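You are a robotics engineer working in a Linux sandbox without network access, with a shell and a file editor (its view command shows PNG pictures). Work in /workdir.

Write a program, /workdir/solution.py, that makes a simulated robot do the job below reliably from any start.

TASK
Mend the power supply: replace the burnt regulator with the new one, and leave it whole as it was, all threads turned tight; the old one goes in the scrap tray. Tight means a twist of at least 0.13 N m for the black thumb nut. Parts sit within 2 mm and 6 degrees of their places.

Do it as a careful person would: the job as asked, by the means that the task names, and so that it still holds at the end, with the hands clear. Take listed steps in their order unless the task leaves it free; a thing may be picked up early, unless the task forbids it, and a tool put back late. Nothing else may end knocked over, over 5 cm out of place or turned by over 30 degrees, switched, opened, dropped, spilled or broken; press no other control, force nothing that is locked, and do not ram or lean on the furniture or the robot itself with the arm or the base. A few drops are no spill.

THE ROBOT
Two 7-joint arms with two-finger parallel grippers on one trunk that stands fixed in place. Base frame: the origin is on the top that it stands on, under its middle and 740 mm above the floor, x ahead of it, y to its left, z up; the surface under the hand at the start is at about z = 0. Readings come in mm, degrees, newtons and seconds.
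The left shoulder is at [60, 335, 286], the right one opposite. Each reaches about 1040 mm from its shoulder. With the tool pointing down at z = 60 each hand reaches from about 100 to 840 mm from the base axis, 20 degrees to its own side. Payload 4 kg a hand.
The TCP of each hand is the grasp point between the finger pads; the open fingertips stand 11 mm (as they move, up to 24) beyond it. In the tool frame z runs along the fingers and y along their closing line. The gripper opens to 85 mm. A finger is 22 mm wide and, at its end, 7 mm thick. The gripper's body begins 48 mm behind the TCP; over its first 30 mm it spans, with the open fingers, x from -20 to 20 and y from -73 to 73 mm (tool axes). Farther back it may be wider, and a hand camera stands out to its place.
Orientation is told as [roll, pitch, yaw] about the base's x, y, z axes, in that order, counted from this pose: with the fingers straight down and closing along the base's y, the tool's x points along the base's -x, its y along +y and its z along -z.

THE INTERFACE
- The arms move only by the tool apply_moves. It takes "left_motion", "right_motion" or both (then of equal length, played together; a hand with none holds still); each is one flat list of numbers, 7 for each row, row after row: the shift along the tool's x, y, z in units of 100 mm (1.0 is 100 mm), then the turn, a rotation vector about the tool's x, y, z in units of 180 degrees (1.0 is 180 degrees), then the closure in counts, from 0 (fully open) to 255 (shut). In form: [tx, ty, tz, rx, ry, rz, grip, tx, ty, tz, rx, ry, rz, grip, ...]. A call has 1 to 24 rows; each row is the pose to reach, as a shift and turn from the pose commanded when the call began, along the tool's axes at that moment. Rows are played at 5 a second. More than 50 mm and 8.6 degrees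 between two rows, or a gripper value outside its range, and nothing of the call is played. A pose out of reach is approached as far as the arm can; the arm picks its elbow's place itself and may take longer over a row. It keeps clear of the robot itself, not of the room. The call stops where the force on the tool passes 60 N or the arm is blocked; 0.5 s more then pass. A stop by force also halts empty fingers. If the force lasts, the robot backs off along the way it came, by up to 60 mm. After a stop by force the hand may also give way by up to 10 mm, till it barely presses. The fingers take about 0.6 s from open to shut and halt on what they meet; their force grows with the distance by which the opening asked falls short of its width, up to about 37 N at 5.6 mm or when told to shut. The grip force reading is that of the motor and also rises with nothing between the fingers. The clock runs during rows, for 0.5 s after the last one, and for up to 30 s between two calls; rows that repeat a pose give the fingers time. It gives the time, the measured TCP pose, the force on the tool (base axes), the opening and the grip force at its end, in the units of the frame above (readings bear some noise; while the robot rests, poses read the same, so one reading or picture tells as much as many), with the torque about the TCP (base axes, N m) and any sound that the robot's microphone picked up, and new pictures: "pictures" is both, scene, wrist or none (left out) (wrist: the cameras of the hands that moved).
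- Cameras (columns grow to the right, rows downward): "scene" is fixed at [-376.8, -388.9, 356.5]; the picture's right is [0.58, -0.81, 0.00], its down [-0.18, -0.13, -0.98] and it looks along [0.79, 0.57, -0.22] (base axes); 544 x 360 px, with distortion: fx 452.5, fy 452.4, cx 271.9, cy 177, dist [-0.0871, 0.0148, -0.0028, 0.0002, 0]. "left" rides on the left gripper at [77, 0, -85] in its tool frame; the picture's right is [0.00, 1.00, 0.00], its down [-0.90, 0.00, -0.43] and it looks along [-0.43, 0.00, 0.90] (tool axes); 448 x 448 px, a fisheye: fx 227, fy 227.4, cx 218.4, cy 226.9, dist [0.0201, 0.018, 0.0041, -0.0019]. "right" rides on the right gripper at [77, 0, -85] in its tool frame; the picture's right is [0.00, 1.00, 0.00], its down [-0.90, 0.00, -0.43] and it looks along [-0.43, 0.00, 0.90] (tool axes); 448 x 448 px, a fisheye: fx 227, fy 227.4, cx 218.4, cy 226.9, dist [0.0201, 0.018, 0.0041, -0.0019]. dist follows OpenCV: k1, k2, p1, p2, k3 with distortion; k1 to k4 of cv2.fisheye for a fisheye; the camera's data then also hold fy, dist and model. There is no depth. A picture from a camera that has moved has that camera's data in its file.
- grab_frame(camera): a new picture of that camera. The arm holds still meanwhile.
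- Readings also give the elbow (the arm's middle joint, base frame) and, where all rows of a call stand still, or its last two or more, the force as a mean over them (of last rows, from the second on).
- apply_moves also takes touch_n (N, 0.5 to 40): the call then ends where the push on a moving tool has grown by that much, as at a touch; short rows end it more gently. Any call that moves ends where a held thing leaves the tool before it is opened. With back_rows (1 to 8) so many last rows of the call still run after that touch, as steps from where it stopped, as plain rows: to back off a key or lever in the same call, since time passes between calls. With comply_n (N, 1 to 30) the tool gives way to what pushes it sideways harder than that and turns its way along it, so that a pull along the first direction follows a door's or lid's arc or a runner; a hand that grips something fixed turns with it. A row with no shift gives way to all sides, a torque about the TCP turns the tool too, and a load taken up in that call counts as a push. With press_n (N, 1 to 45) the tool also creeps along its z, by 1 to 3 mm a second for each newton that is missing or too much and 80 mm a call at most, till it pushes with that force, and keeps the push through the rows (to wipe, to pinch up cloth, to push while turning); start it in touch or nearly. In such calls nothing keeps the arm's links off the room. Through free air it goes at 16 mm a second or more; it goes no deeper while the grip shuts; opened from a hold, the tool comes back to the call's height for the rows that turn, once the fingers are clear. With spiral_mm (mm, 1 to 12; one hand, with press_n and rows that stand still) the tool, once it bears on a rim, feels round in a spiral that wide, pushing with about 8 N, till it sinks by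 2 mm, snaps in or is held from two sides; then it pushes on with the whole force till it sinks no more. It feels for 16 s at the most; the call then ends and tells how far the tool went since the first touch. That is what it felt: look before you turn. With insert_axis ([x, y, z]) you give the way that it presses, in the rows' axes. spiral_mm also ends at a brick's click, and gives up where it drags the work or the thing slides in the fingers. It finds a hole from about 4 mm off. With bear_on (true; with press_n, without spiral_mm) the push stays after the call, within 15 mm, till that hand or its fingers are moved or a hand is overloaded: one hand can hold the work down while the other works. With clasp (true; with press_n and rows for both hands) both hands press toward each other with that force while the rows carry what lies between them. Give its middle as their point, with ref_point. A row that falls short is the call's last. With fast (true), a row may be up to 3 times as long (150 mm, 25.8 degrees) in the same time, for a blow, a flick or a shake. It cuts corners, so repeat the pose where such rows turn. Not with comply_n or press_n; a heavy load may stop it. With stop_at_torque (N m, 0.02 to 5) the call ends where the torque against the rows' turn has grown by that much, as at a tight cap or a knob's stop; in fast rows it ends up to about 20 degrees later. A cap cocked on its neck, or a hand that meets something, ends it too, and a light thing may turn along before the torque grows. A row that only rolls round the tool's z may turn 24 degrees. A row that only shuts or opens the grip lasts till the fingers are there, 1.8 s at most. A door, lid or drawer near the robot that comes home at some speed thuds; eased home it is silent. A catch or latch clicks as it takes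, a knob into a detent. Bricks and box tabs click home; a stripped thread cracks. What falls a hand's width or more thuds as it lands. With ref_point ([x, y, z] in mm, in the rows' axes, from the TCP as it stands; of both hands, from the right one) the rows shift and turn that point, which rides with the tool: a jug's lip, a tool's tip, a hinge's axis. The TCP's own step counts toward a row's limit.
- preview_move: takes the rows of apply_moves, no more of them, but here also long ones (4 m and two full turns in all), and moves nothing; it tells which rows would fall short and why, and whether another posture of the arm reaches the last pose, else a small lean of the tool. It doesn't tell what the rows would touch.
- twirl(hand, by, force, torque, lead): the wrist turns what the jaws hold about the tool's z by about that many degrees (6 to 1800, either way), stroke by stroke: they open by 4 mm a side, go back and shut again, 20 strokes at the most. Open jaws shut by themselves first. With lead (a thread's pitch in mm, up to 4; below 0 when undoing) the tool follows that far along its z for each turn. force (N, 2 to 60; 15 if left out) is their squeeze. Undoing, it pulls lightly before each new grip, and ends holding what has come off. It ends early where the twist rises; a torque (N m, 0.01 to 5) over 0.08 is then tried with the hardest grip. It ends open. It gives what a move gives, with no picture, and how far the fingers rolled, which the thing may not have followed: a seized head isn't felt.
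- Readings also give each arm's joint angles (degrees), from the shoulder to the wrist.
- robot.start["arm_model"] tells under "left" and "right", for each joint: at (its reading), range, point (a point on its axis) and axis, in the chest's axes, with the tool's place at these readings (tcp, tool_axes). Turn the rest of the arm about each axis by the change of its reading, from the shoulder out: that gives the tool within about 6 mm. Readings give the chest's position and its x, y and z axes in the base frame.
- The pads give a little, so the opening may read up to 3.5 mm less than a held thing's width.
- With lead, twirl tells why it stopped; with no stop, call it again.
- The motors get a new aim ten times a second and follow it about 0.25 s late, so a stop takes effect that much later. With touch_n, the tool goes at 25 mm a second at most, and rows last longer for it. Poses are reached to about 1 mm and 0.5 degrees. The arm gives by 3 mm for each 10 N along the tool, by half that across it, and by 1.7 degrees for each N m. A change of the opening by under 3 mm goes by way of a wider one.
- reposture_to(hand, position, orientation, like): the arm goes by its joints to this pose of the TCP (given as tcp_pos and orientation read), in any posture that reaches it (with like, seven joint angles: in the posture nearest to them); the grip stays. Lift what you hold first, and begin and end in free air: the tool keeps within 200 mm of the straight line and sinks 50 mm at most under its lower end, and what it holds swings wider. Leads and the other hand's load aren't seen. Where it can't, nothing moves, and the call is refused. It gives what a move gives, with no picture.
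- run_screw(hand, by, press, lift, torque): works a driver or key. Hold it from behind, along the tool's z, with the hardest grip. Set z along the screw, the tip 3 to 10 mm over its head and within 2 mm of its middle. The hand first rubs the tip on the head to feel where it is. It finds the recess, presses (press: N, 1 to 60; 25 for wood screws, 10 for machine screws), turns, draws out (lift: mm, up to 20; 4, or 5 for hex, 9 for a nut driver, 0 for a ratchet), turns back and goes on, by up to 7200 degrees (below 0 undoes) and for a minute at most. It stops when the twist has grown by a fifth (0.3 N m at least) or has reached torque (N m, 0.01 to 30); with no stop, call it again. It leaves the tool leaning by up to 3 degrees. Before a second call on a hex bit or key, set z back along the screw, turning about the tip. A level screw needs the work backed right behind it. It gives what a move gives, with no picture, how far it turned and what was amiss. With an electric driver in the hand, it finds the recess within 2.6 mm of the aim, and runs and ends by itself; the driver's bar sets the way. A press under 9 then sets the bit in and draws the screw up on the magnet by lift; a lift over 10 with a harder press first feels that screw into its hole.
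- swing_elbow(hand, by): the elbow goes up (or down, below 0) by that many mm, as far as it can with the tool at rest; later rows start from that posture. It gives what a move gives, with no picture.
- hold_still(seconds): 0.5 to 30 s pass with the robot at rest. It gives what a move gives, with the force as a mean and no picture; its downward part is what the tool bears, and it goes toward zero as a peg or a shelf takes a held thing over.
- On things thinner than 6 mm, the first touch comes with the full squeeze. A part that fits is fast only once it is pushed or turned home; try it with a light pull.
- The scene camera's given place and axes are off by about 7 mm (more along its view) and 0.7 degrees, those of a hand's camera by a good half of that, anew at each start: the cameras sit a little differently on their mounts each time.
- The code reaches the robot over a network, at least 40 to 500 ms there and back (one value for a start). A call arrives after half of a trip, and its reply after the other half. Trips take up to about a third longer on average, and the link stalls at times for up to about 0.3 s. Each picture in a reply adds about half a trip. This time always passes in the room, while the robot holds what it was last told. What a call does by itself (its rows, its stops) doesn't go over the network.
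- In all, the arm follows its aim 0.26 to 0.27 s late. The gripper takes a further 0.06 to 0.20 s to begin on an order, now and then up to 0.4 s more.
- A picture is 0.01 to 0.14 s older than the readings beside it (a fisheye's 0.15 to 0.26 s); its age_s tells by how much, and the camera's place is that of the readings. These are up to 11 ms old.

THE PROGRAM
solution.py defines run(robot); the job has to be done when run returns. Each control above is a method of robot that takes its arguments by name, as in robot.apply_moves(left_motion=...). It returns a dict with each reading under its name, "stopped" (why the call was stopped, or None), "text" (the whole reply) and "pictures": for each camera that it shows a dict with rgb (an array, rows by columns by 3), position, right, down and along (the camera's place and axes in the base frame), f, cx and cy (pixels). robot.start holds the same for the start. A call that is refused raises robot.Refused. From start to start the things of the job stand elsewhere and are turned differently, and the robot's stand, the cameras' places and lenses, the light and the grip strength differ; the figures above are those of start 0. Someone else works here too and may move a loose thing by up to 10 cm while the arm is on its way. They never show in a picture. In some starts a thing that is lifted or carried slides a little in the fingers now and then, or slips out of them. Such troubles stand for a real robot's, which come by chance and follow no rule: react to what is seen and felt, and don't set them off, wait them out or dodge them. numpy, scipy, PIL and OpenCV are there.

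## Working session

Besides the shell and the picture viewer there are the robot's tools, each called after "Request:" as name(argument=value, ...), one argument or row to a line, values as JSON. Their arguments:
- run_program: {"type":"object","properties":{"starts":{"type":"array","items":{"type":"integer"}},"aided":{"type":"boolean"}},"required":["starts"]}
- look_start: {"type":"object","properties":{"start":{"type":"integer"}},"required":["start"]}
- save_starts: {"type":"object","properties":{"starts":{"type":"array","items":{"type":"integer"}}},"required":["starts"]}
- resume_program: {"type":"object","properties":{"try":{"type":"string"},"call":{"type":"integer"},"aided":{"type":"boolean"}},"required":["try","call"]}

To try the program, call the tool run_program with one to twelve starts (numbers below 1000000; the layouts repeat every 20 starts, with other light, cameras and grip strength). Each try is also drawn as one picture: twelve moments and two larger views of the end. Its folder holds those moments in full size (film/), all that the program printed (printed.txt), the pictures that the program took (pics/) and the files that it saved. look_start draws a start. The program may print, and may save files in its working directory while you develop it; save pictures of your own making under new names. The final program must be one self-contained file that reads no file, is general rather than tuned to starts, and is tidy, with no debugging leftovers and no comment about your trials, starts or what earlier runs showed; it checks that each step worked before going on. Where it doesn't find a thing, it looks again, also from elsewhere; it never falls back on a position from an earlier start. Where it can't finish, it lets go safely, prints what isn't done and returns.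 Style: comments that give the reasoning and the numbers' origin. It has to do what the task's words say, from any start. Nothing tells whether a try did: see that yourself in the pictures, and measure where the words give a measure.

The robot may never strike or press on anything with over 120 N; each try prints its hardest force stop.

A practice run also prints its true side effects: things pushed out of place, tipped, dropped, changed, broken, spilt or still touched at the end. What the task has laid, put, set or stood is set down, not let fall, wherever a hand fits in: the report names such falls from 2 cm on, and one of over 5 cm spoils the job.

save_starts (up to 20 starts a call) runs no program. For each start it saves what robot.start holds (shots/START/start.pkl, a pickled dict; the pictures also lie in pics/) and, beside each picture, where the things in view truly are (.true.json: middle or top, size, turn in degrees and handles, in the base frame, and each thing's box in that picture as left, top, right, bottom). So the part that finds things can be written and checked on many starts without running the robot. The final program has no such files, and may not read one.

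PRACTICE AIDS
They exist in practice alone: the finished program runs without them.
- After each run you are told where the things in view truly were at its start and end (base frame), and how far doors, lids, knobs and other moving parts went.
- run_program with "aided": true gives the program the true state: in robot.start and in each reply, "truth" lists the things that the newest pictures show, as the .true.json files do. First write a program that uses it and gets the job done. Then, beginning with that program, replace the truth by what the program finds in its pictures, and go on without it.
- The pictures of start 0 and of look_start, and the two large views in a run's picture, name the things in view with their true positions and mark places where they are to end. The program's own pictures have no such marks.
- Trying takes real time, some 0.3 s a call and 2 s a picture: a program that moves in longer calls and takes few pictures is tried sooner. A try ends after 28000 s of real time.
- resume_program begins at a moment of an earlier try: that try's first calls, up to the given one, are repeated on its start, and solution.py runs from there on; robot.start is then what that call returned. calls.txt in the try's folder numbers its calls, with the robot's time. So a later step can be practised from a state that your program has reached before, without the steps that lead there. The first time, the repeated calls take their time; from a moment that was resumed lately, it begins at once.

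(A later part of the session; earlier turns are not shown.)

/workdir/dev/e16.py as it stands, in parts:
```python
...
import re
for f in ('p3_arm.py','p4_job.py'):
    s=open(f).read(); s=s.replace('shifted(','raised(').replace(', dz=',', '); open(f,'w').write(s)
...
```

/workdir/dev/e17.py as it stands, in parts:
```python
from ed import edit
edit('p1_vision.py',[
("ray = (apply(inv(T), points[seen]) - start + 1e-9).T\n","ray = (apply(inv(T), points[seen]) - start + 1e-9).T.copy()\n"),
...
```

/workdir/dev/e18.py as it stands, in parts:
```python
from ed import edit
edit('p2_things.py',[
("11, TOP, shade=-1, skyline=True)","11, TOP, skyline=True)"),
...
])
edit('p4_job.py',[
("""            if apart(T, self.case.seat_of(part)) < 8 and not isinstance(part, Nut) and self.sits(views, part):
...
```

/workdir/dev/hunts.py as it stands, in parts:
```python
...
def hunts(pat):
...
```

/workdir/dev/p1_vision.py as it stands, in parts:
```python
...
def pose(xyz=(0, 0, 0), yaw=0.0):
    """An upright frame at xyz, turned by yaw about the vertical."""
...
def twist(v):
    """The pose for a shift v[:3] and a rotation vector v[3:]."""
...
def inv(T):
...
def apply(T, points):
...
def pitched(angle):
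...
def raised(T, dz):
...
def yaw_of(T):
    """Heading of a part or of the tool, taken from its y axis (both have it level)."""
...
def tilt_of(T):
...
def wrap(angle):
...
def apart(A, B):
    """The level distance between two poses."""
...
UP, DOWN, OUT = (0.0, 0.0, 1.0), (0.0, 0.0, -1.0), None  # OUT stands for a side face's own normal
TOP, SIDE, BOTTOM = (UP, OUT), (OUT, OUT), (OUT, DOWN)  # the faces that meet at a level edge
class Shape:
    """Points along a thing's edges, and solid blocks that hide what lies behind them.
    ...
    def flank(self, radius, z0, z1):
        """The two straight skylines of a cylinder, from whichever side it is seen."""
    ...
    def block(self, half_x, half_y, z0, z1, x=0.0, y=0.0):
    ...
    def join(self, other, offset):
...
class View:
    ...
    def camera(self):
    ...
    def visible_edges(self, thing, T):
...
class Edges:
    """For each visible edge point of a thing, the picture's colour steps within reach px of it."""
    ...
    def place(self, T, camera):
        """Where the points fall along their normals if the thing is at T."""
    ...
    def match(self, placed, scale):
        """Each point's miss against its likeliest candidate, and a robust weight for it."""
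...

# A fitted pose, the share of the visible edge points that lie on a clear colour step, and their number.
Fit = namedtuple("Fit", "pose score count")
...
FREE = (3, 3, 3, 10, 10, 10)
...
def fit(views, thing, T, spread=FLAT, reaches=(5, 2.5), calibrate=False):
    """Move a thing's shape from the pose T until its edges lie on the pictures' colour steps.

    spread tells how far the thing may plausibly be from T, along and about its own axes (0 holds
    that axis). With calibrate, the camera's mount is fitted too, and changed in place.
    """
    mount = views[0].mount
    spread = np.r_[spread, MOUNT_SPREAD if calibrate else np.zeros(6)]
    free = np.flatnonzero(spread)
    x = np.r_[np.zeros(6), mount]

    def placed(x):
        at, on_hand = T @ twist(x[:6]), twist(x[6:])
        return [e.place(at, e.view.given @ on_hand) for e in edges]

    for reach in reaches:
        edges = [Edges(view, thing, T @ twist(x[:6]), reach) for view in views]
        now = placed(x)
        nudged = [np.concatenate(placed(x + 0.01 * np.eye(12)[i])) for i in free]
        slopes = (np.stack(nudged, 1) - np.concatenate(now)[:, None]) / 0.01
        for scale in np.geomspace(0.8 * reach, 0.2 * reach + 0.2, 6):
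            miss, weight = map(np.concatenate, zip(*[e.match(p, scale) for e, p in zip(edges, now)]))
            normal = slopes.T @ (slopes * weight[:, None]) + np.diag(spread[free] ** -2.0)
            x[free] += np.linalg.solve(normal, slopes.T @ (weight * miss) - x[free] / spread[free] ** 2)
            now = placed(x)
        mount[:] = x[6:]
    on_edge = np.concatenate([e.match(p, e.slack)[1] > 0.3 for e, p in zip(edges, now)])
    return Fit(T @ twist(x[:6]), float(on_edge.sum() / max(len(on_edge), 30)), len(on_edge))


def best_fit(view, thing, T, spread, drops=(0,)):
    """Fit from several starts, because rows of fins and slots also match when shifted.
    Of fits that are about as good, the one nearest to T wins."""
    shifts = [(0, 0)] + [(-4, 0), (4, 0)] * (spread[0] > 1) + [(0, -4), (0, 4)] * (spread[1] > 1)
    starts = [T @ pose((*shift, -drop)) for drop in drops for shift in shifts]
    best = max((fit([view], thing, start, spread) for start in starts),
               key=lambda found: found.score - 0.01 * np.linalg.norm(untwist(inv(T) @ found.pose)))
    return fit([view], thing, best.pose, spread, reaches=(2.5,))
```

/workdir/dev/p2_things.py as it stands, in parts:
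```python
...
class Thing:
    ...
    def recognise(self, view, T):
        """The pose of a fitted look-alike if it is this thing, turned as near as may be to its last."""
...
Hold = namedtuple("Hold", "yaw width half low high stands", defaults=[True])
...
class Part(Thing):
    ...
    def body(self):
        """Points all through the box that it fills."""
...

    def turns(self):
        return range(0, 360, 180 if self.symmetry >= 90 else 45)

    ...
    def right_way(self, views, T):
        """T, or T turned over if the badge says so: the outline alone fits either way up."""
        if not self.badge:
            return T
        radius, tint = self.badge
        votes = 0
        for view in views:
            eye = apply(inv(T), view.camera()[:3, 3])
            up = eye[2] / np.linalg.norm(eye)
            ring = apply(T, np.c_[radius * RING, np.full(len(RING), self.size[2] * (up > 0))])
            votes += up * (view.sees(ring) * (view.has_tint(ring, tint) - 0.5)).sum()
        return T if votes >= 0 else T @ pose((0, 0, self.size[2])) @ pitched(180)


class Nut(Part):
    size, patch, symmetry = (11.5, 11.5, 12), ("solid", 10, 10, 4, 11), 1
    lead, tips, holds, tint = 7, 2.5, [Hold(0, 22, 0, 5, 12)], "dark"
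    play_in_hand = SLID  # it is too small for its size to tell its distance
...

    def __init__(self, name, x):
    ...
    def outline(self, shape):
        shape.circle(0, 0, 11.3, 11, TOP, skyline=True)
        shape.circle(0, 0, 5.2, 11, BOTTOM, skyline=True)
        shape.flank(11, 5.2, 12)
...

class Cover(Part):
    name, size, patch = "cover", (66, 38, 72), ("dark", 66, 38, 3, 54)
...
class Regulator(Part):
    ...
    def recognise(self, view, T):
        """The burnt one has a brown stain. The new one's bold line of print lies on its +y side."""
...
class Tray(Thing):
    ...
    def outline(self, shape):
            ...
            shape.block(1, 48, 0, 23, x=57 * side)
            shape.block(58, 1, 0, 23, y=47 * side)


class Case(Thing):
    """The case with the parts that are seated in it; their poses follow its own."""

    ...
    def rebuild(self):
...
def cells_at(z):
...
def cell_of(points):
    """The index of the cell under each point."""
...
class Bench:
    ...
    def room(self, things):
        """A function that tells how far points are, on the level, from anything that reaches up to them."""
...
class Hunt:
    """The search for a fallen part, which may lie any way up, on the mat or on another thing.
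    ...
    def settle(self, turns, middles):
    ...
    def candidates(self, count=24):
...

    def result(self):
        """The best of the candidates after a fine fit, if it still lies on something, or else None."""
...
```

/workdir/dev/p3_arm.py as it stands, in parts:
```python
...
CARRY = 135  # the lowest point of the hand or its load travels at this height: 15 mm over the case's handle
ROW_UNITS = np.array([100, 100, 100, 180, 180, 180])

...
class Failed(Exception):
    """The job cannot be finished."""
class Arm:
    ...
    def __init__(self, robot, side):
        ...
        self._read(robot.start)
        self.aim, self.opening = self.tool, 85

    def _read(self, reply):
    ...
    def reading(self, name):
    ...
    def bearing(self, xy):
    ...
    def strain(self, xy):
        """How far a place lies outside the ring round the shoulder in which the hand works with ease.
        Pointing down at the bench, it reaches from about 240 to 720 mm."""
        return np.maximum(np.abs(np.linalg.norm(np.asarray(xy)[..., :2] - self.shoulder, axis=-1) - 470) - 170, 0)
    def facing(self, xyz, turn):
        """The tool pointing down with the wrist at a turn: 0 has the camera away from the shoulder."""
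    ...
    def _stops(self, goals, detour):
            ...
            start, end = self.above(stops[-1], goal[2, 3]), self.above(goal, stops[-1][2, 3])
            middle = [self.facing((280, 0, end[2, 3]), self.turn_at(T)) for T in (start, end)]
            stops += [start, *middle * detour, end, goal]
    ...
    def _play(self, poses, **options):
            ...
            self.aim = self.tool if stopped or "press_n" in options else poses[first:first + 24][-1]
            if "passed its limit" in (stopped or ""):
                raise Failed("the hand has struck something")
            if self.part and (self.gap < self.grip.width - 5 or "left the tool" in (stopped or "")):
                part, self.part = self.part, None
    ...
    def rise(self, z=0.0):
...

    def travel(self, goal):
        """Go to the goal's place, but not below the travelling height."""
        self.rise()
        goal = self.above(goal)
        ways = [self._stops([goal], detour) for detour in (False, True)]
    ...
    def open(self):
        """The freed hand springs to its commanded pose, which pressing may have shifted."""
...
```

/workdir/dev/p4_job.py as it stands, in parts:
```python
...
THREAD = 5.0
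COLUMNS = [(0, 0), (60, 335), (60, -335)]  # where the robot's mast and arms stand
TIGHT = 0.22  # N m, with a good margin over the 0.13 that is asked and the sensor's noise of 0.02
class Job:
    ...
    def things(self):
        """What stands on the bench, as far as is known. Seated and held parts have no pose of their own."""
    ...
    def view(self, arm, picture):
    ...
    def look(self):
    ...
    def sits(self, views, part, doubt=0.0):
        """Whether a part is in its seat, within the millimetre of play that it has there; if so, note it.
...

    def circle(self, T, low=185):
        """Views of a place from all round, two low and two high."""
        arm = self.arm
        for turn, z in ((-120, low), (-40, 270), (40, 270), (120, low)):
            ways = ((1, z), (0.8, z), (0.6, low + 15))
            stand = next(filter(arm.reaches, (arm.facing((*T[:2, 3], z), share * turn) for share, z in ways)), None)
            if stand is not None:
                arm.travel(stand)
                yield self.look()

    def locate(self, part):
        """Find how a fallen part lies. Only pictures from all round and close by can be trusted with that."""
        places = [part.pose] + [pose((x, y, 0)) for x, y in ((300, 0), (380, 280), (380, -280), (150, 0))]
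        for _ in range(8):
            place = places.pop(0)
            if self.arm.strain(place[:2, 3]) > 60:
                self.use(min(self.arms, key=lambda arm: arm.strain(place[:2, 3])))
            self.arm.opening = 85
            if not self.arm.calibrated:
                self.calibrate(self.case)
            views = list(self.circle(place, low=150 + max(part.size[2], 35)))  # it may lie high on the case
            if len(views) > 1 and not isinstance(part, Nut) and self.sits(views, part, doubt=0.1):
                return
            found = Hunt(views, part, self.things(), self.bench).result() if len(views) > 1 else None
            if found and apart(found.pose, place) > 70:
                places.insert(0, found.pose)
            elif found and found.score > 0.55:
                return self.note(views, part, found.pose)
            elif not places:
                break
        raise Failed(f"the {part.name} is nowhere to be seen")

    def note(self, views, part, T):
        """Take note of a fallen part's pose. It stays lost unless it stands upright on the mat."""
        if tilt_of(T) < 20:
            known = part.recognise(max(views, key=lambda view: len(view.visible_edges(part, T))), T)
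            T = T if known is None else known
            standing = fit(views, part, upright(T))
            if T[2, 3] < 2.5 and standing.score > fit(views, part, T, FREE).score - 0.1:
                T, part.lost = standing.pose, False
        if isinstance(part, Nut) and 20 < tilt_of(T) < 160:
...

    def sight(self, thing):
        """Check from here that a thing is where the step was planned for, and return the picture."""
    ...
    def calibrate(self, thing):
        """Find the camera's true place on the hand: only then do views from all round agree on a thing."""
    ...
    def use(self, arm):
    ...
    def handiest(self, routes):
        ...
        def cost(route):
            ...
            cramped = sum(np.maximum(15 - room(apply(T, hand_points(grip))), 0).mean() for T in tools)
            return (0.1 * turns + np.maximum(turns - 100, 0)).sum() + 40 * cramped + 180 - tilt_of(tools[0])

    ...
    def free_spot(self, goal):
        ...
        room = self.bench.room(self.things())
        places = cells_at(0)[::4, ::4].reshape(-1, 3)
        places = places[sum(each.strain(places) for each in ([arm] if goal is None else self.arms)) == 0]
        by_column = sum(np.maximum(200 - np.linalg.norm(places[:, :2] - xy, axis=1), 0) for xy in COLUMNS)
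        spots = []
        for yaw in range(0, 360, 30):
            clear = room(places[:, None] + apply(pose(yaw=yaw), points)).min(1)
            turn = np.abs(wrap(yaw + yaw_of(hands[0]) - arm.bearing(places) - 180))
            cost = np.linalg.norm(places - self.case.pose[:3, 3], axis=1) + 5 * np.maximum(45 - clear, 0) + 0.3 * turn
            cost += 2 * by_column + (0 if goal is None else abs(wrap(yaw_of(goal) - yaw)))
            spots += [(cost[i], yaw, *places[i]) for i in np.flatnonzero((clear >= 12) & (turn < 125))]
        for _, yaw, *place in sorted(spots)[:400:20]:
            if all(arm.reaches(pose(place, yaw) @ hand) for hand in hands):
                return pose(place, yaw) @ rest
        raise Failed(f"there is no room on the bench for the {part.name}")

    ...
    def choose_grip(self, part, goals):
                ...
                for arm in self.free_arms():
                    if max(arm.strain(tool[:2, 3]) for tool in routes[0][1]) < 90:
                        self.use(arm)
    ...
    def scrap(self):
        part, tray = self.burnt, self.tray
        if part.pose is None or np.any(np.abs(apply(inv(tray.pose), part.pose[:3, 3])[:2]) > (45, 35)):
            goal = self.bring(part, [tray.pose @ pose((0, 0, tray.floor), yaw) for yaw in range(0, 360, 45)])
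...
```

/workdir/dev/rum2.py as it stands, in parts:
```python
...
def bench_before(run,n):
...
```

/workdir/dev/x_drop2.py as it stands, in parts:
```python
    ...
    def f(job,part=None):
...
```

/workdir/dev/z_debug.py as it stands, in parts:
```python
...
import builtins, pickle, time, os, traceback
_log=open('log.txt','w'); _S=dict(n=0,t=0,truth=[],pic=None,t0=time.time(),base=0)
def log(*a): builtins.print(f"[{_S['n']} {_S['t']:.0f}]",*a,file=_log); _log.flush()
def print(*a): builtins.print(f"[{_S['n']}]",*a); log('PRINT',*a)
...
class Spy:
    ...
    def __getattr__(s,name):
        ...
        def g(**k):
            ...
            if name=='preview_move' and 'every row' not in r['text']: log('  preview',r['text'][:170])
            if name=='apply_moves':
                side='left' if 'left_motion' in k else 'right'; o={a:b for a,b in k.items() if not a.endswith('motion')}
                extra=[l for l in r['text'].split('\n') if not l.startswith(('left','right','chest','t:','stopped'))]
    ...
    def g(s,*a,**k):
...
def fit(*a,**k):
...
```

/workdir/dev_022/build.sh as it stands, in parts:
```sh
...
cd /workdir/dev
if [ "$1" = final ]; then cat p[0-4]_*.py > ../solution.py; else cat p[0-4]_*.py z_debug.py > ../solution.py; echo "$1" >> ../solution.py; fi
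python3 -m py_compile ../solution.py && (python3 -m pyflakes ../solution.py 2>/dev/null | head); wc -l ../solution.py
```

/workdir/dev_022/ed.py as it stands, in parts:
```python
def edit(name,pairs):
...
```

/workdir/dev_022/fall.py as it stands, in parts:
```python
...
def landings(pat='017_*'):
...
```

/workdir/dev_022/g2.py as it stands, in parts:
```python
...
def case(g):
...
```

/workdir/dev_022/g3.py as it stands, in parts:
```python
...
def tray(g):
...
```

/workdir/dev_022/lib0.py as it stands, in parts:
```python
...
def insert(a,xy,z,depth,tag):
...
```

View /workdir/pics/a.png

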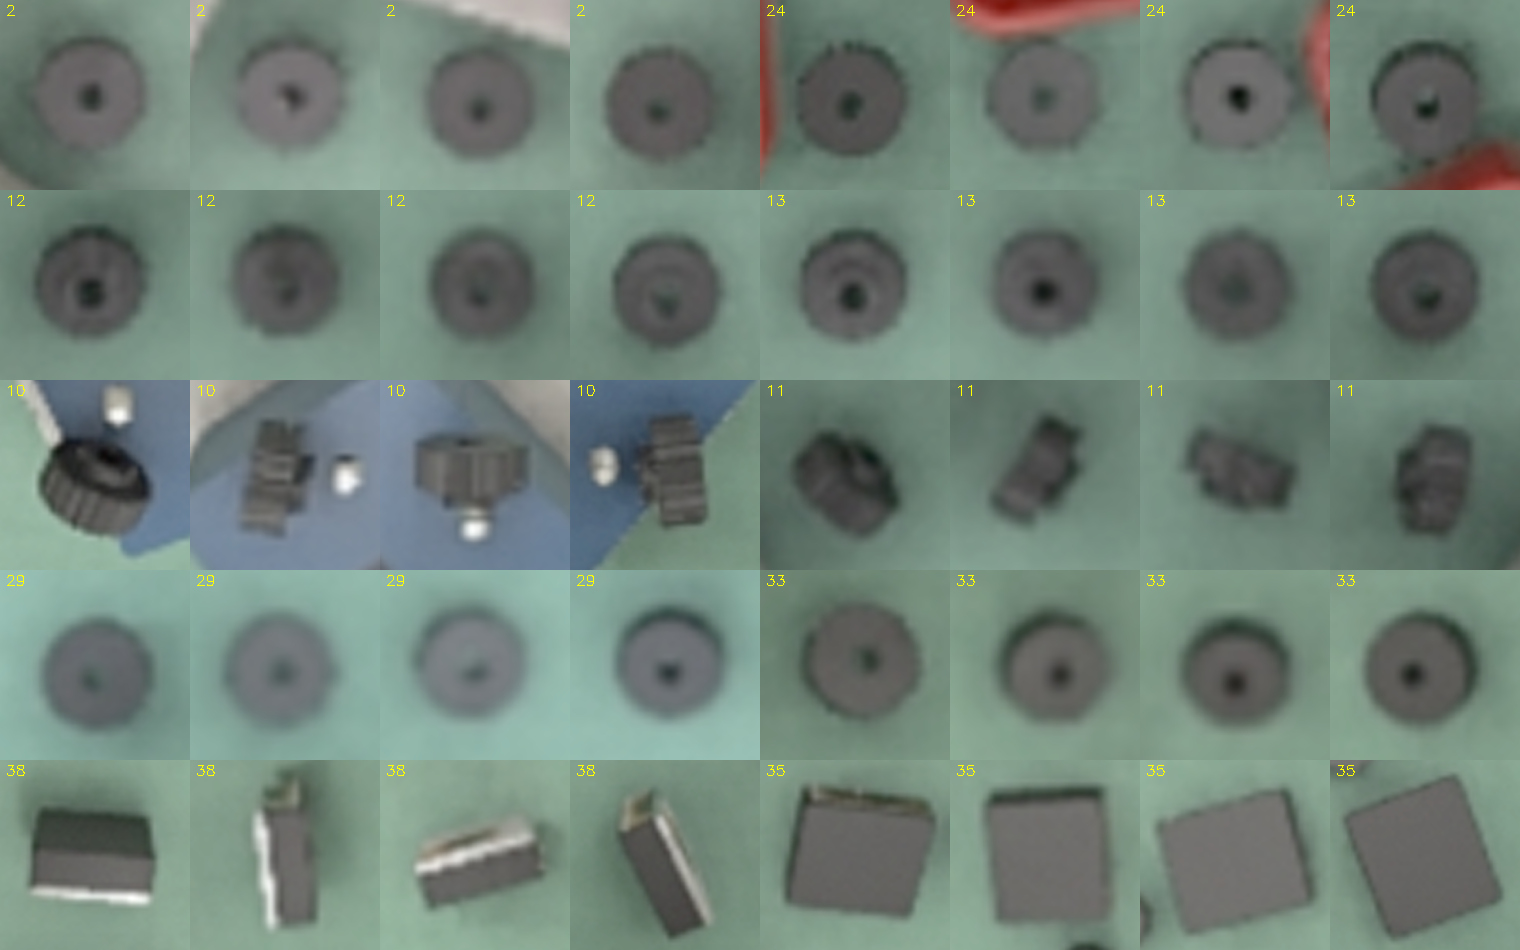

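```bash
cd /workdir/dev; export OMP_NUM_THREADS=1; cat > t12.py <<'EOF'
from hunts import *
A=[a for a in hunts('023_*')+landings('017_*') if 'nut' in a['name']]
def model(top,bot,collar,hole=True):
    s=Shape(); s.circle(0,0,top,11,TOP,skyline=True); s.circle(0,0,bot,11,BOTTOM,skyline=True); s.flank(11,bot,12); s.circle(0,0,12,2.2,shade=-1)
    s.circle(0,0,0,collar,(DOWN,DOWN))
    if hole: s.circle(0,0,0,2.2,(DOWN,DOWN),shade=1)
    s.block(7.5,7.5,1,11); return s
def soft(views,part,T):
    w=[]
    for v in views:
        e=Edges(v,part,T,2.5); w.append(e.match(e.place(T,v.camera()),0.7)[1])
    return np.concatenate(w).mean()
for a in A:
    if a['true']['tilt'] not in (0,180): continue
    jv=[rebuild(d) for d in a['ds']]; job=jv[-1][0]; views=[v for _,v in jv]; part=job.by[a['name']]; c=a['true']['centre']; out=[]
    for m in ((11.3,5.2,5),(11.5,4.3,5.5),(11.5,4.3,6.5)):
        part.shape=model(*m); r=[]
        for flip in (0,180):
            T=pose(c)@pitched(flip)@pose((0,0,-6)); f=fit(views,part,T,(3,3,0,0,0,0)); g=fit(views,part,T,(3,3,3,0,0,0)); r+=[f'{f.score:.2f}/{soft(views,part,f.pose):.2f} z{(g.pose-T)[2,3]:+.1f} {soft(views,part,g.pose):.2f}']
        out.append(' v '.join(r))
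    print(a['run'][4:],c[2],a['true']['tilt'],' | '.join(out))
EOF
python3 t12.py
```

```text
start101 6.0 0 0.91/0.74 z-0.2 0.74 v 0.58/0.40 z+3.4 0.52 | 0.91/0.71 z-0.0 0.71 v 0.60/0.42 z+2.8 0.51 | 0.91/0.71 z-0.0 0.71 v 0.58/0.40 z+2.8 0.49
start104 6.0 180 0.85/0.56 z-2.5 0.70 v 0.75/0.52 z+1.7 0.58 | 0.84/0.57 z-2.3 0.65 v 0.76/0.52 z+1.1 0.54 | 0.84/0.57 z-2.3 0.65 v 0.72/0.51 z+0.8 0.51
start104 6.0 180 0.92/0.62 z-2.0 0.71 v 0.72/0.51 z+1.9 0.57 | 0.91/0.61 z-2.0 0.66 v 0.70/0.51 z+1.4 0.53 | 0.91/0.61 z-2.0 0.66 v 0.71/0.51 z+1.1 0.52
start107 6.0 0 0.90/0.71 z-0.3 0.71 v 0.56/0.38 z+3.4 0.50 | 0.89/0.68 z-0.1 0.68 v 0.53/0.39 z+2.9 0.48 | 0.89/0.68 z-0.1 0.68 v 0.50/0.37 z+3.1 0.46
start109 6.0 0 0.97/0.76 z-0.5 0.76 v 0.61/0.44 z+3.2 0.56 | 0.97/0.71 z-0.5 0.71 v 0.62/0.46 z+2.3 0.54 | 0.97/0.71 z-0.5 0.71 v 0.59/0.44 z+2.4 0.52
start111 6.0 0 0.99/0.74 z-0.7 0.75 v 0.61/0.41 z+3.6 0.53 | 0.98/0.69 z-0.5 0.69 v 0.60/0.41 z+2.9 0.47 | 0.98/0.69 z-0.5 0.69 v 0.57/0.39 z+3.5 0.45
start111 6.0 0 0.99/0.81 z-0.4 0.82 v 0.61/0.45 z+3.1 0.55 | 0.99/0.78 z-0.3 0.78 v 0.60/0.47 z+2.5 0.54 | 0.99/0.78 z-0.3 0.78 v 0.58/0.46 z+2.5 0.51
start21 109.0 0 0.73/0.53 z-0.5 0.56 v 0.37/0.25 z+3.7 0.34 | 0.72/0.51 z-0.4 0.53 v 0.37/0.25 z+3.1 0.31 | 0.72/0.51 z-0.4 0.53 v 0.35/0.24 z+3.0 0.30
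start22 109.0 0 0.71/0.45 z-1.0 0.51 v 0.44/0.27 z+1.7 0.28 | 0.70/0.44 z-1.0 0.48 v 0.43/0.28 z+0.5 0.29 | 0.70/0.44 z-1.0 0.48 v 0.40/0.27 z+0.6 0.28
start27 6.0 180 0.86/0.58 z-2.4 0.74 v 0.77/0.60 z+1.0 0.62 | 0.90/0.58 z-2.3 0.73 v 0.76/0.61 z+0.7 0.63 | 0.90/0.58 z-2.3 0.73 v 0.78/0.61 z+0.3 0.61
start27 109.0 0 0.86/0.62 z-0.7 0.64 v 0.44/0.27 z+3.6 0.40 | 0.86/0.61 z-0.2 0.61 v 0.45/0.28 z+2.8 0.34 | 0.86/0.61 z-0.2 0.61 v 0.42/0.26 z+3.1 0.33
start33 109.0 0 0.71/0.51 z-0.5 0.52 v 0.38/0.24 z+3.5 0.30 | 0.71/0.50 z+0.0 0.50 v 0.38/0.24 z+3.3 0.28 | 0.71/0.50 z+0.0 0.50 v 0.35/0.20 z+3.3 0.27
start37 6.0 0 0.76/0.58 z-0.9 0.60 v 0.52/0.40 z+1.7 0.41 | 0.75/0.58 z-0.7 0.58 v 0.51/0.40 z+1.2 0.40 | 0.75/0.58 z-0.7 0.58 v 0.48/0.39 z+1.3 0.39
start37 109.0 0 0.78/0.58 z+0.3 0.59 v 0.32/0.23 z+4.6 0.35 | 0.77/0.52 z+0.7 0.57 v 0.31/0.22 z+4.4 0.32 | 0.77/0.52 z+0.7 0.57 v 0.31/0.21 z+4.2 0.31
```

```bash
cd /workdir/dev; export OMP_NUM_THREADS=1; python3 - <<'EOF'
s=open('t12.py').read()
s=s.replace("s.circle(0,0,0,collar,(DOWN,DOWN))","s.circle(0,0,0,collar,BOTTOM,skyline=True) if collar else 0")
s=s.replace("((11.3,5.2,5),(11.5,4.3,5.5),(11.5,4.3,6.5))","((11.3,3.2,0),(11.3,3.8,0),(11.3,3.5,6))")
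open('t12.py','w').write(s)
EOF
python3 t12.py
```

```text
start101 6.0 0 0.89/0.68 z+0.3 0.68 v 0.86/0.61 z+2.0 0.68 | 0.91/0.70 z+0.2 0.70 v 0.84/0.60 z+2.4 0.69 | 0.90/0.69 z+0.3 0.69 v 0.65/0.47 z+2.2 0.53
start104 6.0 180 0.87/0.57 z-2.0 0.62 v 0.94/0.63 z+0.1 0.63 | 0.86/0.58 z-2.1 0.65 v 0.93/0.66 z+0.7 0.66 | 0.85/0.57 z-2.1 0.63 v 0.76/0.53 z+0.2 0.53
start104 6.0 180 0.94/0.59 z-1.7 0.63 v 0.95/0.67 z+0.4 0.67 | 0.93/0.61 z-1.8 0.65 v 0.95/0.68 z+0.9 0.69 | 0.94/0.60 z-1.7 0.64 v 0.75/0.54 z+0.6 0.54
start107 6.0 0 0.88/0.65 z+0.3 0.65 v 0.77/0.57 z+2.0 0.64 | 0.89/0.67 z+0.2 0.67 v 0.77/0.56 z+2.5 0.65 | 0.88/0.66 z+0.2 0.66 v 0.58/0.43 z+2.4 0.49
start109 6.0 0 0.96/0.69 z-0.3 0.69 v 0.87/0.68 z+1.3 0.73 | 0.96/0.71 z-0.3 0.71 v 0.87/0.66 z+1.8 0.74 | 0.96/0.70 z-0.3 0.70 v 0.67/0.52 z+1.6 0.57
start111 6.0 0 0.98/0.63 z-0.4 0.63 v 0.85/0.58 z+1.3 0.60 | 0.99/0.67 z-0.4 0.67 v 0.88/0.56 z+2.0 0.61 | 0.97/0.64 z-0.3 0.64 v 0.71/0.47 z+1.6 0.49
start111 6.0 0 0.99/0.75 z-0.1 0.75 v 0.89/0.69 z+1.6 0.74 | 0.99/0.78 z-0.1 0.77 v 0.87/0.67 z+2.0 0.74 | 0.99/0.77 z-0.1 0.76 v 0.67/0.53 z+1.8 0.57
start21 109.0 0 0.71/0.48 z-0.2 0.48 v 0.59/0.39 z+1.8 0.41 | 0.73/0.51 z-0.2 0.51 v 0.56/0.37 z+2.2 0.42 | 0.72/0.49 z-0.2 0.50 v 0.43/0.29 z+1.9 0.32
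start22 109.0 0 0.73/0.42 z-0.9 0.44 v 0.56/0.42 z+0.1 0.42 | 0.73/0.44 z-0.9 0.47 v 0.62/0.41 z+0.3 0.41 | 0.73/0.43 z-0.8 0.46 v 0.46/0.32 z+0.2 0.32
start27 6.0 180 0.90/0.60 z-2.0 0.71 v 0.90/0.73 z-0.0 0.74 | 0.90/0.60 z-2.1 0.72 v 0.88/0.73 z+0.4 0.74 | 0.90/0.60 z-2.1 0.72 v 0.76/0.61 z-0.0 0.61
start27 109.0 0 0.85/0.53 z+0.3 0.54 v 0.71/0.42 z+1.3 0.46 | 0.87/0.58 z+0.1 0.59 v 0.71/0.38 z+1.9 0.46 | 0.88/0.56 z+0.2 0.56 v 0.56/0.31 z+1.7 0.35
start33 109.0 0 0.69/0.43 z+0.8 0.45 v 0.63/0.37 z+2.1 0.36 | 0.68/0.47 z+0.3 0.48 v 0.59/0.36 z+2.7 0.37 | 0.70/0.45 z+0.6 0.46 v 0.47/0.28 z+2.4 0.28
start37 6.0 0 0.75/0.57 z-0.4 0.57 v 0.72/0.57 z+0.5 0.56 | 0.75/0.58 z-0.5 0.58 v 0.71/0.57 z+0.9 0.56 | 0.76/0.57 z-0.4 0.57 v 0.56/0.44 z+0.6 0.44
start37 109.0 0 0.69/0.45 z+1.1 0.49 v 0.48/0.32 z+3.3 0.39 | 0.74/0.48 z+0.9 0.54 v 0.47/0.31 z+3.7 0.44 | 0.73/0.46 z+1.0 0.52 v 0.37/0.25 z+3.6 0.33
```

```bash
cd /workdir/dev; export OMP_NUM_THREADS=1; grep -l 'was blocked' ../runs/*/log.txt; grep -h -m1 -i 'swing_elbow' ../runs/*/calls.txt | head -2; cat > e20.py <<'EOF'
from ed import edit
edit('p1_vision.py',[
(("# A fitted pose, the share","FLAT = "),'''# A fitted pose; the share of the visible edge points that lie on a clear colour step; their number;
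# and their mean weight, which tells near misses from hits.
Fit = namedtuple("Fit", "pose score count closeness")

'''),
(("    on_edge = np.concatenate","def best_fit"),'''    weight = np.concatenate([e.match(p, e.slack)[1] for e, p in zip(edges, now)])
    enough = max(len(weight), 30)
    return Fit(T @ twist(x[:6]), (weight > 0.3).sum() / enough, len(weight), weight.sum() / enough)


'''),
])
edit('p2_things.py',[
(("        shape.circle(0, 0, 5.2, 11, BOTTOM","class Cover"),'''        shape.circle(0, 0, 3.8, 11, BOTTOM, skyline=True)
        shape.flank(11, 3.8, 12)
        shape.flank(6, 0, 3.8)  # the collar that it stands on
        shape.circle(0, 0, 12, 2.2, shade=-1)
        shape.circle(0, 0, 0, 2.2, (DOWN, DOWN), shade=1)
        shape.block(7.5, 7.5, 1, 11)

    def look_alikes(self, T):
        """It is spun so that its y is level. Turned over, only its rim is a little lower."""
        T = T @ pose(yaw=np.degrees(np.arctan2(T[2, 1], T[2, 0])))
        return [T, self.turned_over(T)]


'''),
("holds, tint = 7, 2.5, [Hold(0, 22, 0, 5, 12)]","holds, tint = 7, 2.5, [Hold(0, 22, 0, 4, 12)]"),
("        return T if votes >= 0 else T @ pose((0, 0, self.size[2])) @ pitched(180)\n","""        return T if votes >= 0 else self.turned_over(T)

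    def turned_over(self, T):
        return T @ pose((0, 0, self.size[2])) @ pitched(180)

    def look_alikes(self, T):
        return [T]
"""),
(("    def result(self):",None),'''    def laid_flat(self, T):
        """A fit near T with one of the part's six sides flat on what is under its middle."""
        up = np.trunc(T[2, :3] / np.abs(T[2, :3]).max())
        flat, middle = np.eye(4), apply(T, self.middle)
        flat[:3, :3] = Rotation.align_vectors([UP], [T[:3, :3] @ up])[0].as_matrix() @ T[:3, :3]
        flat[:3, 3] = middle - flat[:3, :3] @ self.middle
        flat = raised(flat, self.floor[cell_of(middle)] - apply(flat, self.part.body())[:, 2].min())
        return fit(self.views, self.part, flat, np.r_[3 * (1 - np.abs(up)), 10 * np.abs(up)])

    def result(self):
        """The best of the candidates after a fine fit, if it still lies on something, or else None.
        A small part's tilt is hard to see, so it is taken to lie flat if that fits nearly as well."""
        def lies(found):
            middle = apply(found.pose, [self.middle])
            return abs(self.settle(found.pose[None, :3, :3], middle) - middle).max() < 2

        starts = (self.part.right_way(self.views, T) for T in self.candidates())
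        fits = filter(lies, (fit(self.views, self.part, T, FREE, reaches=(3, 2.5)) for T in starts))
        best = max(fits, key=lambda found: (found.score - 0.45) * found.count, default=None)  # 0.45 is chance
        if best is None:
            return None
        alike = self.part.look_alikes(best.pose)
        flat = max(map(self.laid_flat, alike), key=lambda found: found.closeness)
        return flat if flat.score > best.score - 0.1 else best._replace(pose=alike[0])
'''),
])
EOF
python3 e20.py; ./build.sh ""; cat > rum4.py <<'EOF'
from hunts import *
from rum2 import bench_before
import time
A=hunts(sys.argv[1]) if sys.argv[1][:3]!='017' else landings('017_*'); ims=[]
for i in map(int,sys.argv[2:]):
    a=A[i]; jv=[rebuild(d) for d in a['ds']]; job=jv[-1][0]; views=[v for _,v in jv]; part=job.by[a['name']]; job.bench=bench_before(a['run'],a['ds'][0]['n']); t0=time.time()
    h=Hunt(views,part,job.things(),job.bench); lf=h.laid_flat; S=[]
    def laid(T):
        f=lf(T); S.append(f'[t{tilt_of(T):.0f}>{tilt_of(f.pose):.0f} {f.score:.2f} {f.closeness:.2f}] free {fit(views,part,T,FREE).score:.2f}'); return f
    h.laid_flat=laid; f=h.result(); t1=time.time()-t0
    if f is None: print(i,a['name'],'NONE'); continue
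    e=np.linalg.norm(apply(f.pose,(0,0,part.size[2]/2))-a['true']['centre'])
    print(i,a['name'],a['true']['centre'][2],a['true']['tilt'],f'{t1:.0f}s {f.score:.2f} n{f.count} e{e:.1f} t{tilt_of(f.pose):.0f}',*S,flush=True)
EOF
(python3 rum4.py '017_*' 0 1 18 19 26 27 31 32 7 11 23 16 > /tmp/r1.txt 2>&1 &) ; timeout 570 python3 rum4.py '023_*' 2 10 11 12 13 24 29 34 37 38 36 25; cat /tmp/r1.txt
```

```text
../runs/023_start102/log.txt
1843 ../solution.py
2 second nut 6.0 0 56s 0.91 n172 e1.5 t0 [t176>180 0.85 0.67] free 0.92 [t4>0 0.91 0.76] free 0.91
10 first nut 114.0 90 47s 0.75 n127 e1.3 t90 [t91>90 0.75 0.57] free 0.82 [t89>90 0.69 0.53] free 0.76
11 second nut 11.0 90 48s 0.84 n107 e1.1 t90 [t85>90 0.72 0.61] free 0.80 [t95>90 0.84 0.68] free 0.83
12 second nut 6.0 180 52s 0.92 n171 e1.1 t180 [t27>0 0.84 0.65] free 0.91 [t153>180 0.92 0.73] free 0.87
13 second nut 6.0 180 43s 0.95 n172 e0.4 t180 [t179>180 0.95 0.76] free 0.99 [t1>0 0.94 0.70] free 0.97
24 second nut 6.0 0 49s 0.89 n172 e0.4 t0 [t16>0 0.89 0.74] free 0.92 [t164>180 0.78 0.63] free 0.93
29 second nut 6.0 0 53s 0.97 n172 e1.5 t0 [t18>0 0.97 0.78] free 0.97 [t162>180 0.88 0.73] free 0.95
34 second nut 6.0 0 48s 0.99 n171 e0.9 t0 [t15>0 0.99 0.84] free 0.99 [t165>180 0.87 0.74] free 0.99
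37 burnt regulator 20.0 90 63s 0.92 n200 e1.1 t90 [t98>90 0.92 0.67] free 0.93
38 burnt regulator 20.0 90 41s 0.86 n200 e1.4 t90 [t90>90 0.86 0.65] free 0.84
0 second nut 109.0 0 42s 0.71 n128 e1.2 t0 [t3>0 0.71 0.56] free 0.72 [t177>180 0.55 0.43] free 0.66
1 first nut 11.0 90 41s 0.80 n122 e4.1 t90 [t90>90 0.80 0.65] free 0.79 [t90>90 0.81 0.64] free 0.80
18 second nut 109.0 0 34s 0.86 n129 e0.9 t0 [t6>0 0.86 0.65] free 0.83 [t174>180 0.67 0.47] free 0.81
19 first nut 114.0 90 39s 0.75 n97 e3.1 t90 [t86>90 0.75 0.55] free 0.78 [t94>90 0.45 0.38] free 0.51
26 first nut 112.0 38 41s 0.88 n139 e0.8 t36 [t36>0 0.44 0.37] free 0.87 [t144>180 0.41 0.34] free 0.52
27 second nut 109.0 0 38s 0.68 n129 e0.5 t0 [t13>0 0.68 0.53] free 0.71 [t167>180 0.57 0.41] free 0.71
31 first nut 6.0 0 39s 0.77 n124 e0.7 t0 [t20>0 0.77 0.64] free 0.77 [t160>180 0.74 0.62] free 0.73
32 second nut 109.0 0 41s 0.74 n129 e0.7 t0 [t5>0 0.74 0.54] free 0.77 [t175>180 0.45 0.37] free 0.65
7 heat sink 70.0 21 51s 0.95 n446 e1.1 t21 [t21>0 0.49 0.41] free 0.95
11 heat sink 46.0 54 48s 0.59 n414 e1.2 t53 [t53>90 0.48 0.35] free 0.59
23 heat sink 14.0 169 47s 0.97 n262 e3.2 t166 [t166>180 0.67 0.53] free 0.97
16 fan 94.0 9 32s 0.92 n404 e1.6 t9 [t9>0 0.59 0.47] free 0.92
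```

```bash
cd /workdir/dev; export OMP_NUM_THREADS=1; cat > e21.py <<'EOF'
from ed import edit
edit('p2_things.py',[
('''            shape.block(58, 1, 0, 23, y=47 * side)
''','''            shape.block(58, 1, 0, 23, y=47 * side)

    def contains(self, part):
        return part.pose is not None and np.all(np.abs(apply(inv(self.pose), part.middle())) < (50, 40, 26))
'''),
('''    def turns(self):
''','''    def middle(self):
        return apply(self.pose, (0, 0, self.size[2] / 2))

    def turns(self):
'''),
])
edit('p3_arm.py',[
("ROW_UNITS = np","WRIST = (0, 0, -310)  # where the wrist bends, in the tool frame\nROW_UNITS = np"),
('''        """How far a place lies outside the ring round the shoulder in which the hand works with ease.
        Pointing down at the bench, it reaches from about 240 to 720 mm."""''','''        """How far a place for the wrist lies outside the ring round the shoulder in which the arm
        works with ease. With the hand on the bench, it reaches from about 240 to 720 mm."""'''),
('''    def travel(self, goal):
        """Go to the goal's place, but not below the travelling height."""
        self.rise()
''','''    def lift_elbow(self):
        """A leaning hand can drive the elbow out to the side, where the upper arm might meet furniture."""
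        elbow = self.reading("elbow")
        aside = np.sin(np.radians(self.bearing(elbow) - self.bearing(apply(self.tool, WRIST))))
        if abs(aside) * np.linalg.norm(elbow[:2] - self.shoulder) > 200:  # half the upper arm's length
            self._read(self.robot.swing_elbow(hand=self.side, by=300))
            self.aim = self.tool

    def travel(self, goal):
        """Go to the goal's place, but not below the travelling height."""
        self.rise()
        self.lift_elbow()
'''),
('''            if "passed its limit" in (stopped or ""):
                raise Failed("the hand has struck something")
''','''            self.knocks += "was blocked" in (stopped or "")
            if "passed its limit" in (stopped or "") or self.knocks > 2:
                self.knocks = 0
                raise Failed("the arm has struck something")
'''),
("        self.aim, self.opening = self.tool, 85\n","        self.aim, self.opening, self.knocks = self.tool, 85, 0\n"),
])
edit('p4_job.py',[
(("    def circle(self, T","    def sight(self"),'''    def circle(self, T, low=185):
        """Views of a place from all round, two low and two high. Near the robot the hand has to give way."""
        arm = self.arm
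        for turn, z in ((-120, low), (-40, 270), (40, 270), (120, low)):
            ways = ((0, 1, z), (0, 0.8, z), (0, 0.6, low + 15), (0.3, 1, z))
            stands = (arm.facing((*T[:2, 3] + inward * (MIDDLE - T[:2, 3]), z), share * turn) for inward, share, z in ways)
            stand = next(filter(arm.reaches, stands), None)
            if stand is not None:
                arm.travel(stand)
                yield self.look()

    def locate(self, part):
        """Find how a fallen part lies. Only pictures from all round and close by can be trusted with that."""
        places = [part.pose] + [pose((x, y, 0)) for x, y in ((300, 0), (380, 280), (380, -280), (150, 0))]
        for _ in range(8):
            place = places.pop(0)
            if self.arm.strain(place[:2, 3]) > 60:
                self.use(min(self.arms, key=lambda arm: arm.strain(place[:2, 3])))
            self.arm.opening = 85
            if not self.arm.calibrated:
                self.calibrate(self.case)
            views = list(self.circle(place, low=150 + max(part.size[2], 35)))  # it may lie high on the case
            if len(views) > 1 and not isinstance(part, Nut) and self.sits(views, part, doubt=0.1):
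                return
            found = Hunt(views, part, self.things(), self.bench).result() if len(views) > 1 else None
            if found and found.score > 0.55:
                if apart(found.pose, place) < 70:
                    return self.note(views, part, found.pose)
                places.insert(0, found.pose)
            if not places:
                break
        raise Failed(f"the {part.name} is nowhere to be seen")

    def note(self, views, part, T):
        """Take note of a fallen part's pose. It stays lost unless it is upright on the mat, or where it is to end."""
        known = part.recognise(max(views, key=lambda view: len(view.visible_edges(part, T))), T) if tilt_of(T) < 20 else T
        part.pose = T if known is None else known
        if part is self.burnt and self.tray.contains(part):
            part.pose, part.lost = pose((*part.middle()[:2], self.tray.floor)), False
        elif tilt_of(T) < 1 and T[2, 3] < 1:
            part.lost = False

'''),
("COLUMNS = [","MIDDLE = np.array([280.0, 0.0])  # of the bench, where both arms have room\nCOLUMNS = ["),
(("        places = cells_at(0)[::4, ::4]","        for _, yaw, *place in sorted"),'''        places = cells_at(0)[::4, ::4].reshape(-1, 3)
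        spots = []
        for yaw in range(0, 360, 30):
            at = places
            for hand in hands:
                wrist = apply(pose(yaw=yaw) @ hand, WRIST)
                at = at[sum(each.strain(at + wrist) for each in ([arm] if goal is None else self.arms)) == 0]
            clear = room(at[:, None] + apply(pose(yaw=yaw), points)).min(1)
            turn = np.abs(wrap(yaw + yaw_of(hands[0]) - arm.bearing(at) - 180))
            cost = np.linalg.norm(at - self.case.pose[:3, 3], axis=1) + 5 * np.maximum(45 - clear, 0) + 0.3 * turn
            cost += 2 * sum(np.maximum(200 - np.linalg.norm(at[:, :2] - xy, axis=1), 0) for xy in COLUMNS)
            cost += 0 if goal is None else abs(wrap(yaw_of(goal) - yaw))
            spots += [(cost[i], yaw, *at[i]) for i in np.flatnonzero((clear >= 12) & (turn < 125))]
'''),
("sorted(spots)[:400:20]:","sorted(spots)[::min(len(spots) // 20, 19) + 1][:40]:"),
("if part.pose is None or np.any(np.abs(apply(inv(tray.pose), part.pose[:3, 3])[:2]) > (45, 35)):","if not tray.contains(part):"),
("if max(arm.strain(tool[:2, 3]) for tool in routes[0][1]) < 90:","if any(max(arm.strain(apply(tool, WRIST)) for tool in tools) < 90 for _, tools in routes):"),
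("            return (0.1 * turns","            cramped += sum(self.arm.strain(apply(T, WRIST)) for T in tools) / 40\n            return (0.1 * turns"),
])
edit('p3_arm.py',[("middle = [self.facing((280, 0, end[2, 3])","middle = [self.facing((*MIDDLE, end[2, 3])"),
("WRIST = (0, 0","MIDDLE = np.array([280.0, 0.0])  # of the bench, where both arms have room\nWRIST = (0, 0")])
edit('p4_job.py',[("MIDDLE = np.array([280.0, 0.0])  # of the bench, where both arms have room\n","")])
edit('z_debug.py',[
("            if name=='apply_moves':\n","""            if name in('apply_moves','swing_elbow'):
                sd=k.get('hand') or ('left' if 'left_motion' in k else 'right'); builtins.print(_S['n'],name[0],sd[0],*r[sd+'_tcp_pos'],*r[sd+'_orientation'],*r[sd+'_elbow'],*r[sd+'_joint angles'],file=_elb); _elb.flush()
            if name=='swing_elbow': log('  SWING',r[sd+'_elbow'],r[sd+'_joint angles'],r['stopped'])
            if name=='apply_moves':
"""),
("_log=open('log.txt','w');","_log=open('log.txt','w'); _elb=open('elbow.txt','w');"),
])
EOF
python3 e21.py; ./build.sh "$(cat x_drop2.py; echo 'LAST=6')"; timeout 500 python3 reg.py /workdir/dev
```

```text
1879 ../solution.py
cover            n 12 score min/5%/med [0.82 0.86 0.95] err med/95/max [0.7 1.2 1.3]
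cover low        n  6 score min/5%/med [0.88 0.89 0.93] err med/95/max [0.7 1.2 1.3]
fan              n 12 score min/5%/med [0.85 0.86 0.93] err med/95/max [0.8 1.3 1.5]
fan low          n  6 score min/5%/med [0.91 0.93 0.98] err med/95/max [0.8 1.  1. ]
held cover       n 25 score min/5%/med [0.59 0.69 0.83] err med/95/max [0.7 1.5 1.6] dz [-0.1  0.5  1.2]
held fan         n 26 score min/5%/med [0.75 0.84 0.9 ] err med/95/max [1.1 1.7 1.7] dz [-0.5  0.1  1.3]
held nut         n 35 score min/5%/med [0.41 0.51 0.66] err med/95/max [0.5 1.1 1.3] dz [-1.4 -0.1  3. ]
held regulator   n 27 score min/5%/med [0.61 0.72 0.9 ] err med/95/max [0.9 2.  2.1] dz [-1.4 -0.4  1.4]
held sink        n 25 score min/5%/med [0.73 0.77 0.88] err med/95/max [0.7 1.4 1.5] dz [0.7 1.6 2.1]
nut              n 35 score min/5%/med [0.   0.63 1.  ] err med/95/max [1.  1.8 1.9]
nut low          n 16 score min/5%/med [0.79 0.81 0.92] err med/95/max [1.1 1.6 1.8]
regulator        n 13 score min/5%/med [0.71 0.73 1.  ] err med/95/max [0.9 1.3 1.3]
regulator low    n  6 score min/5%/med [0.8  0.85 0.99] err med/95/max [0.8 1.1 1.2]
sink             n 12 score min/5%/med [0.9  0.91 0.98] err med/95/max [1.  1.4 1.5]
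sink low         n  6 score min/5%/med [0.72 0.74 0.87] err med/95/max [1.  1.4 1.5]
supply           n145 score min/5%/med [0.18 0.6  0.86] err med/95/max [1.  2.2 5.3]
supply low       n 66 score min/5%/med [0.63 0.7  0.82] err med/95/max [1.  1.8 2.4]
tray             n 12 score min/5%/med [0.66 0.67 0.93] err med/95/max [1.4 2.9 3.8]
```

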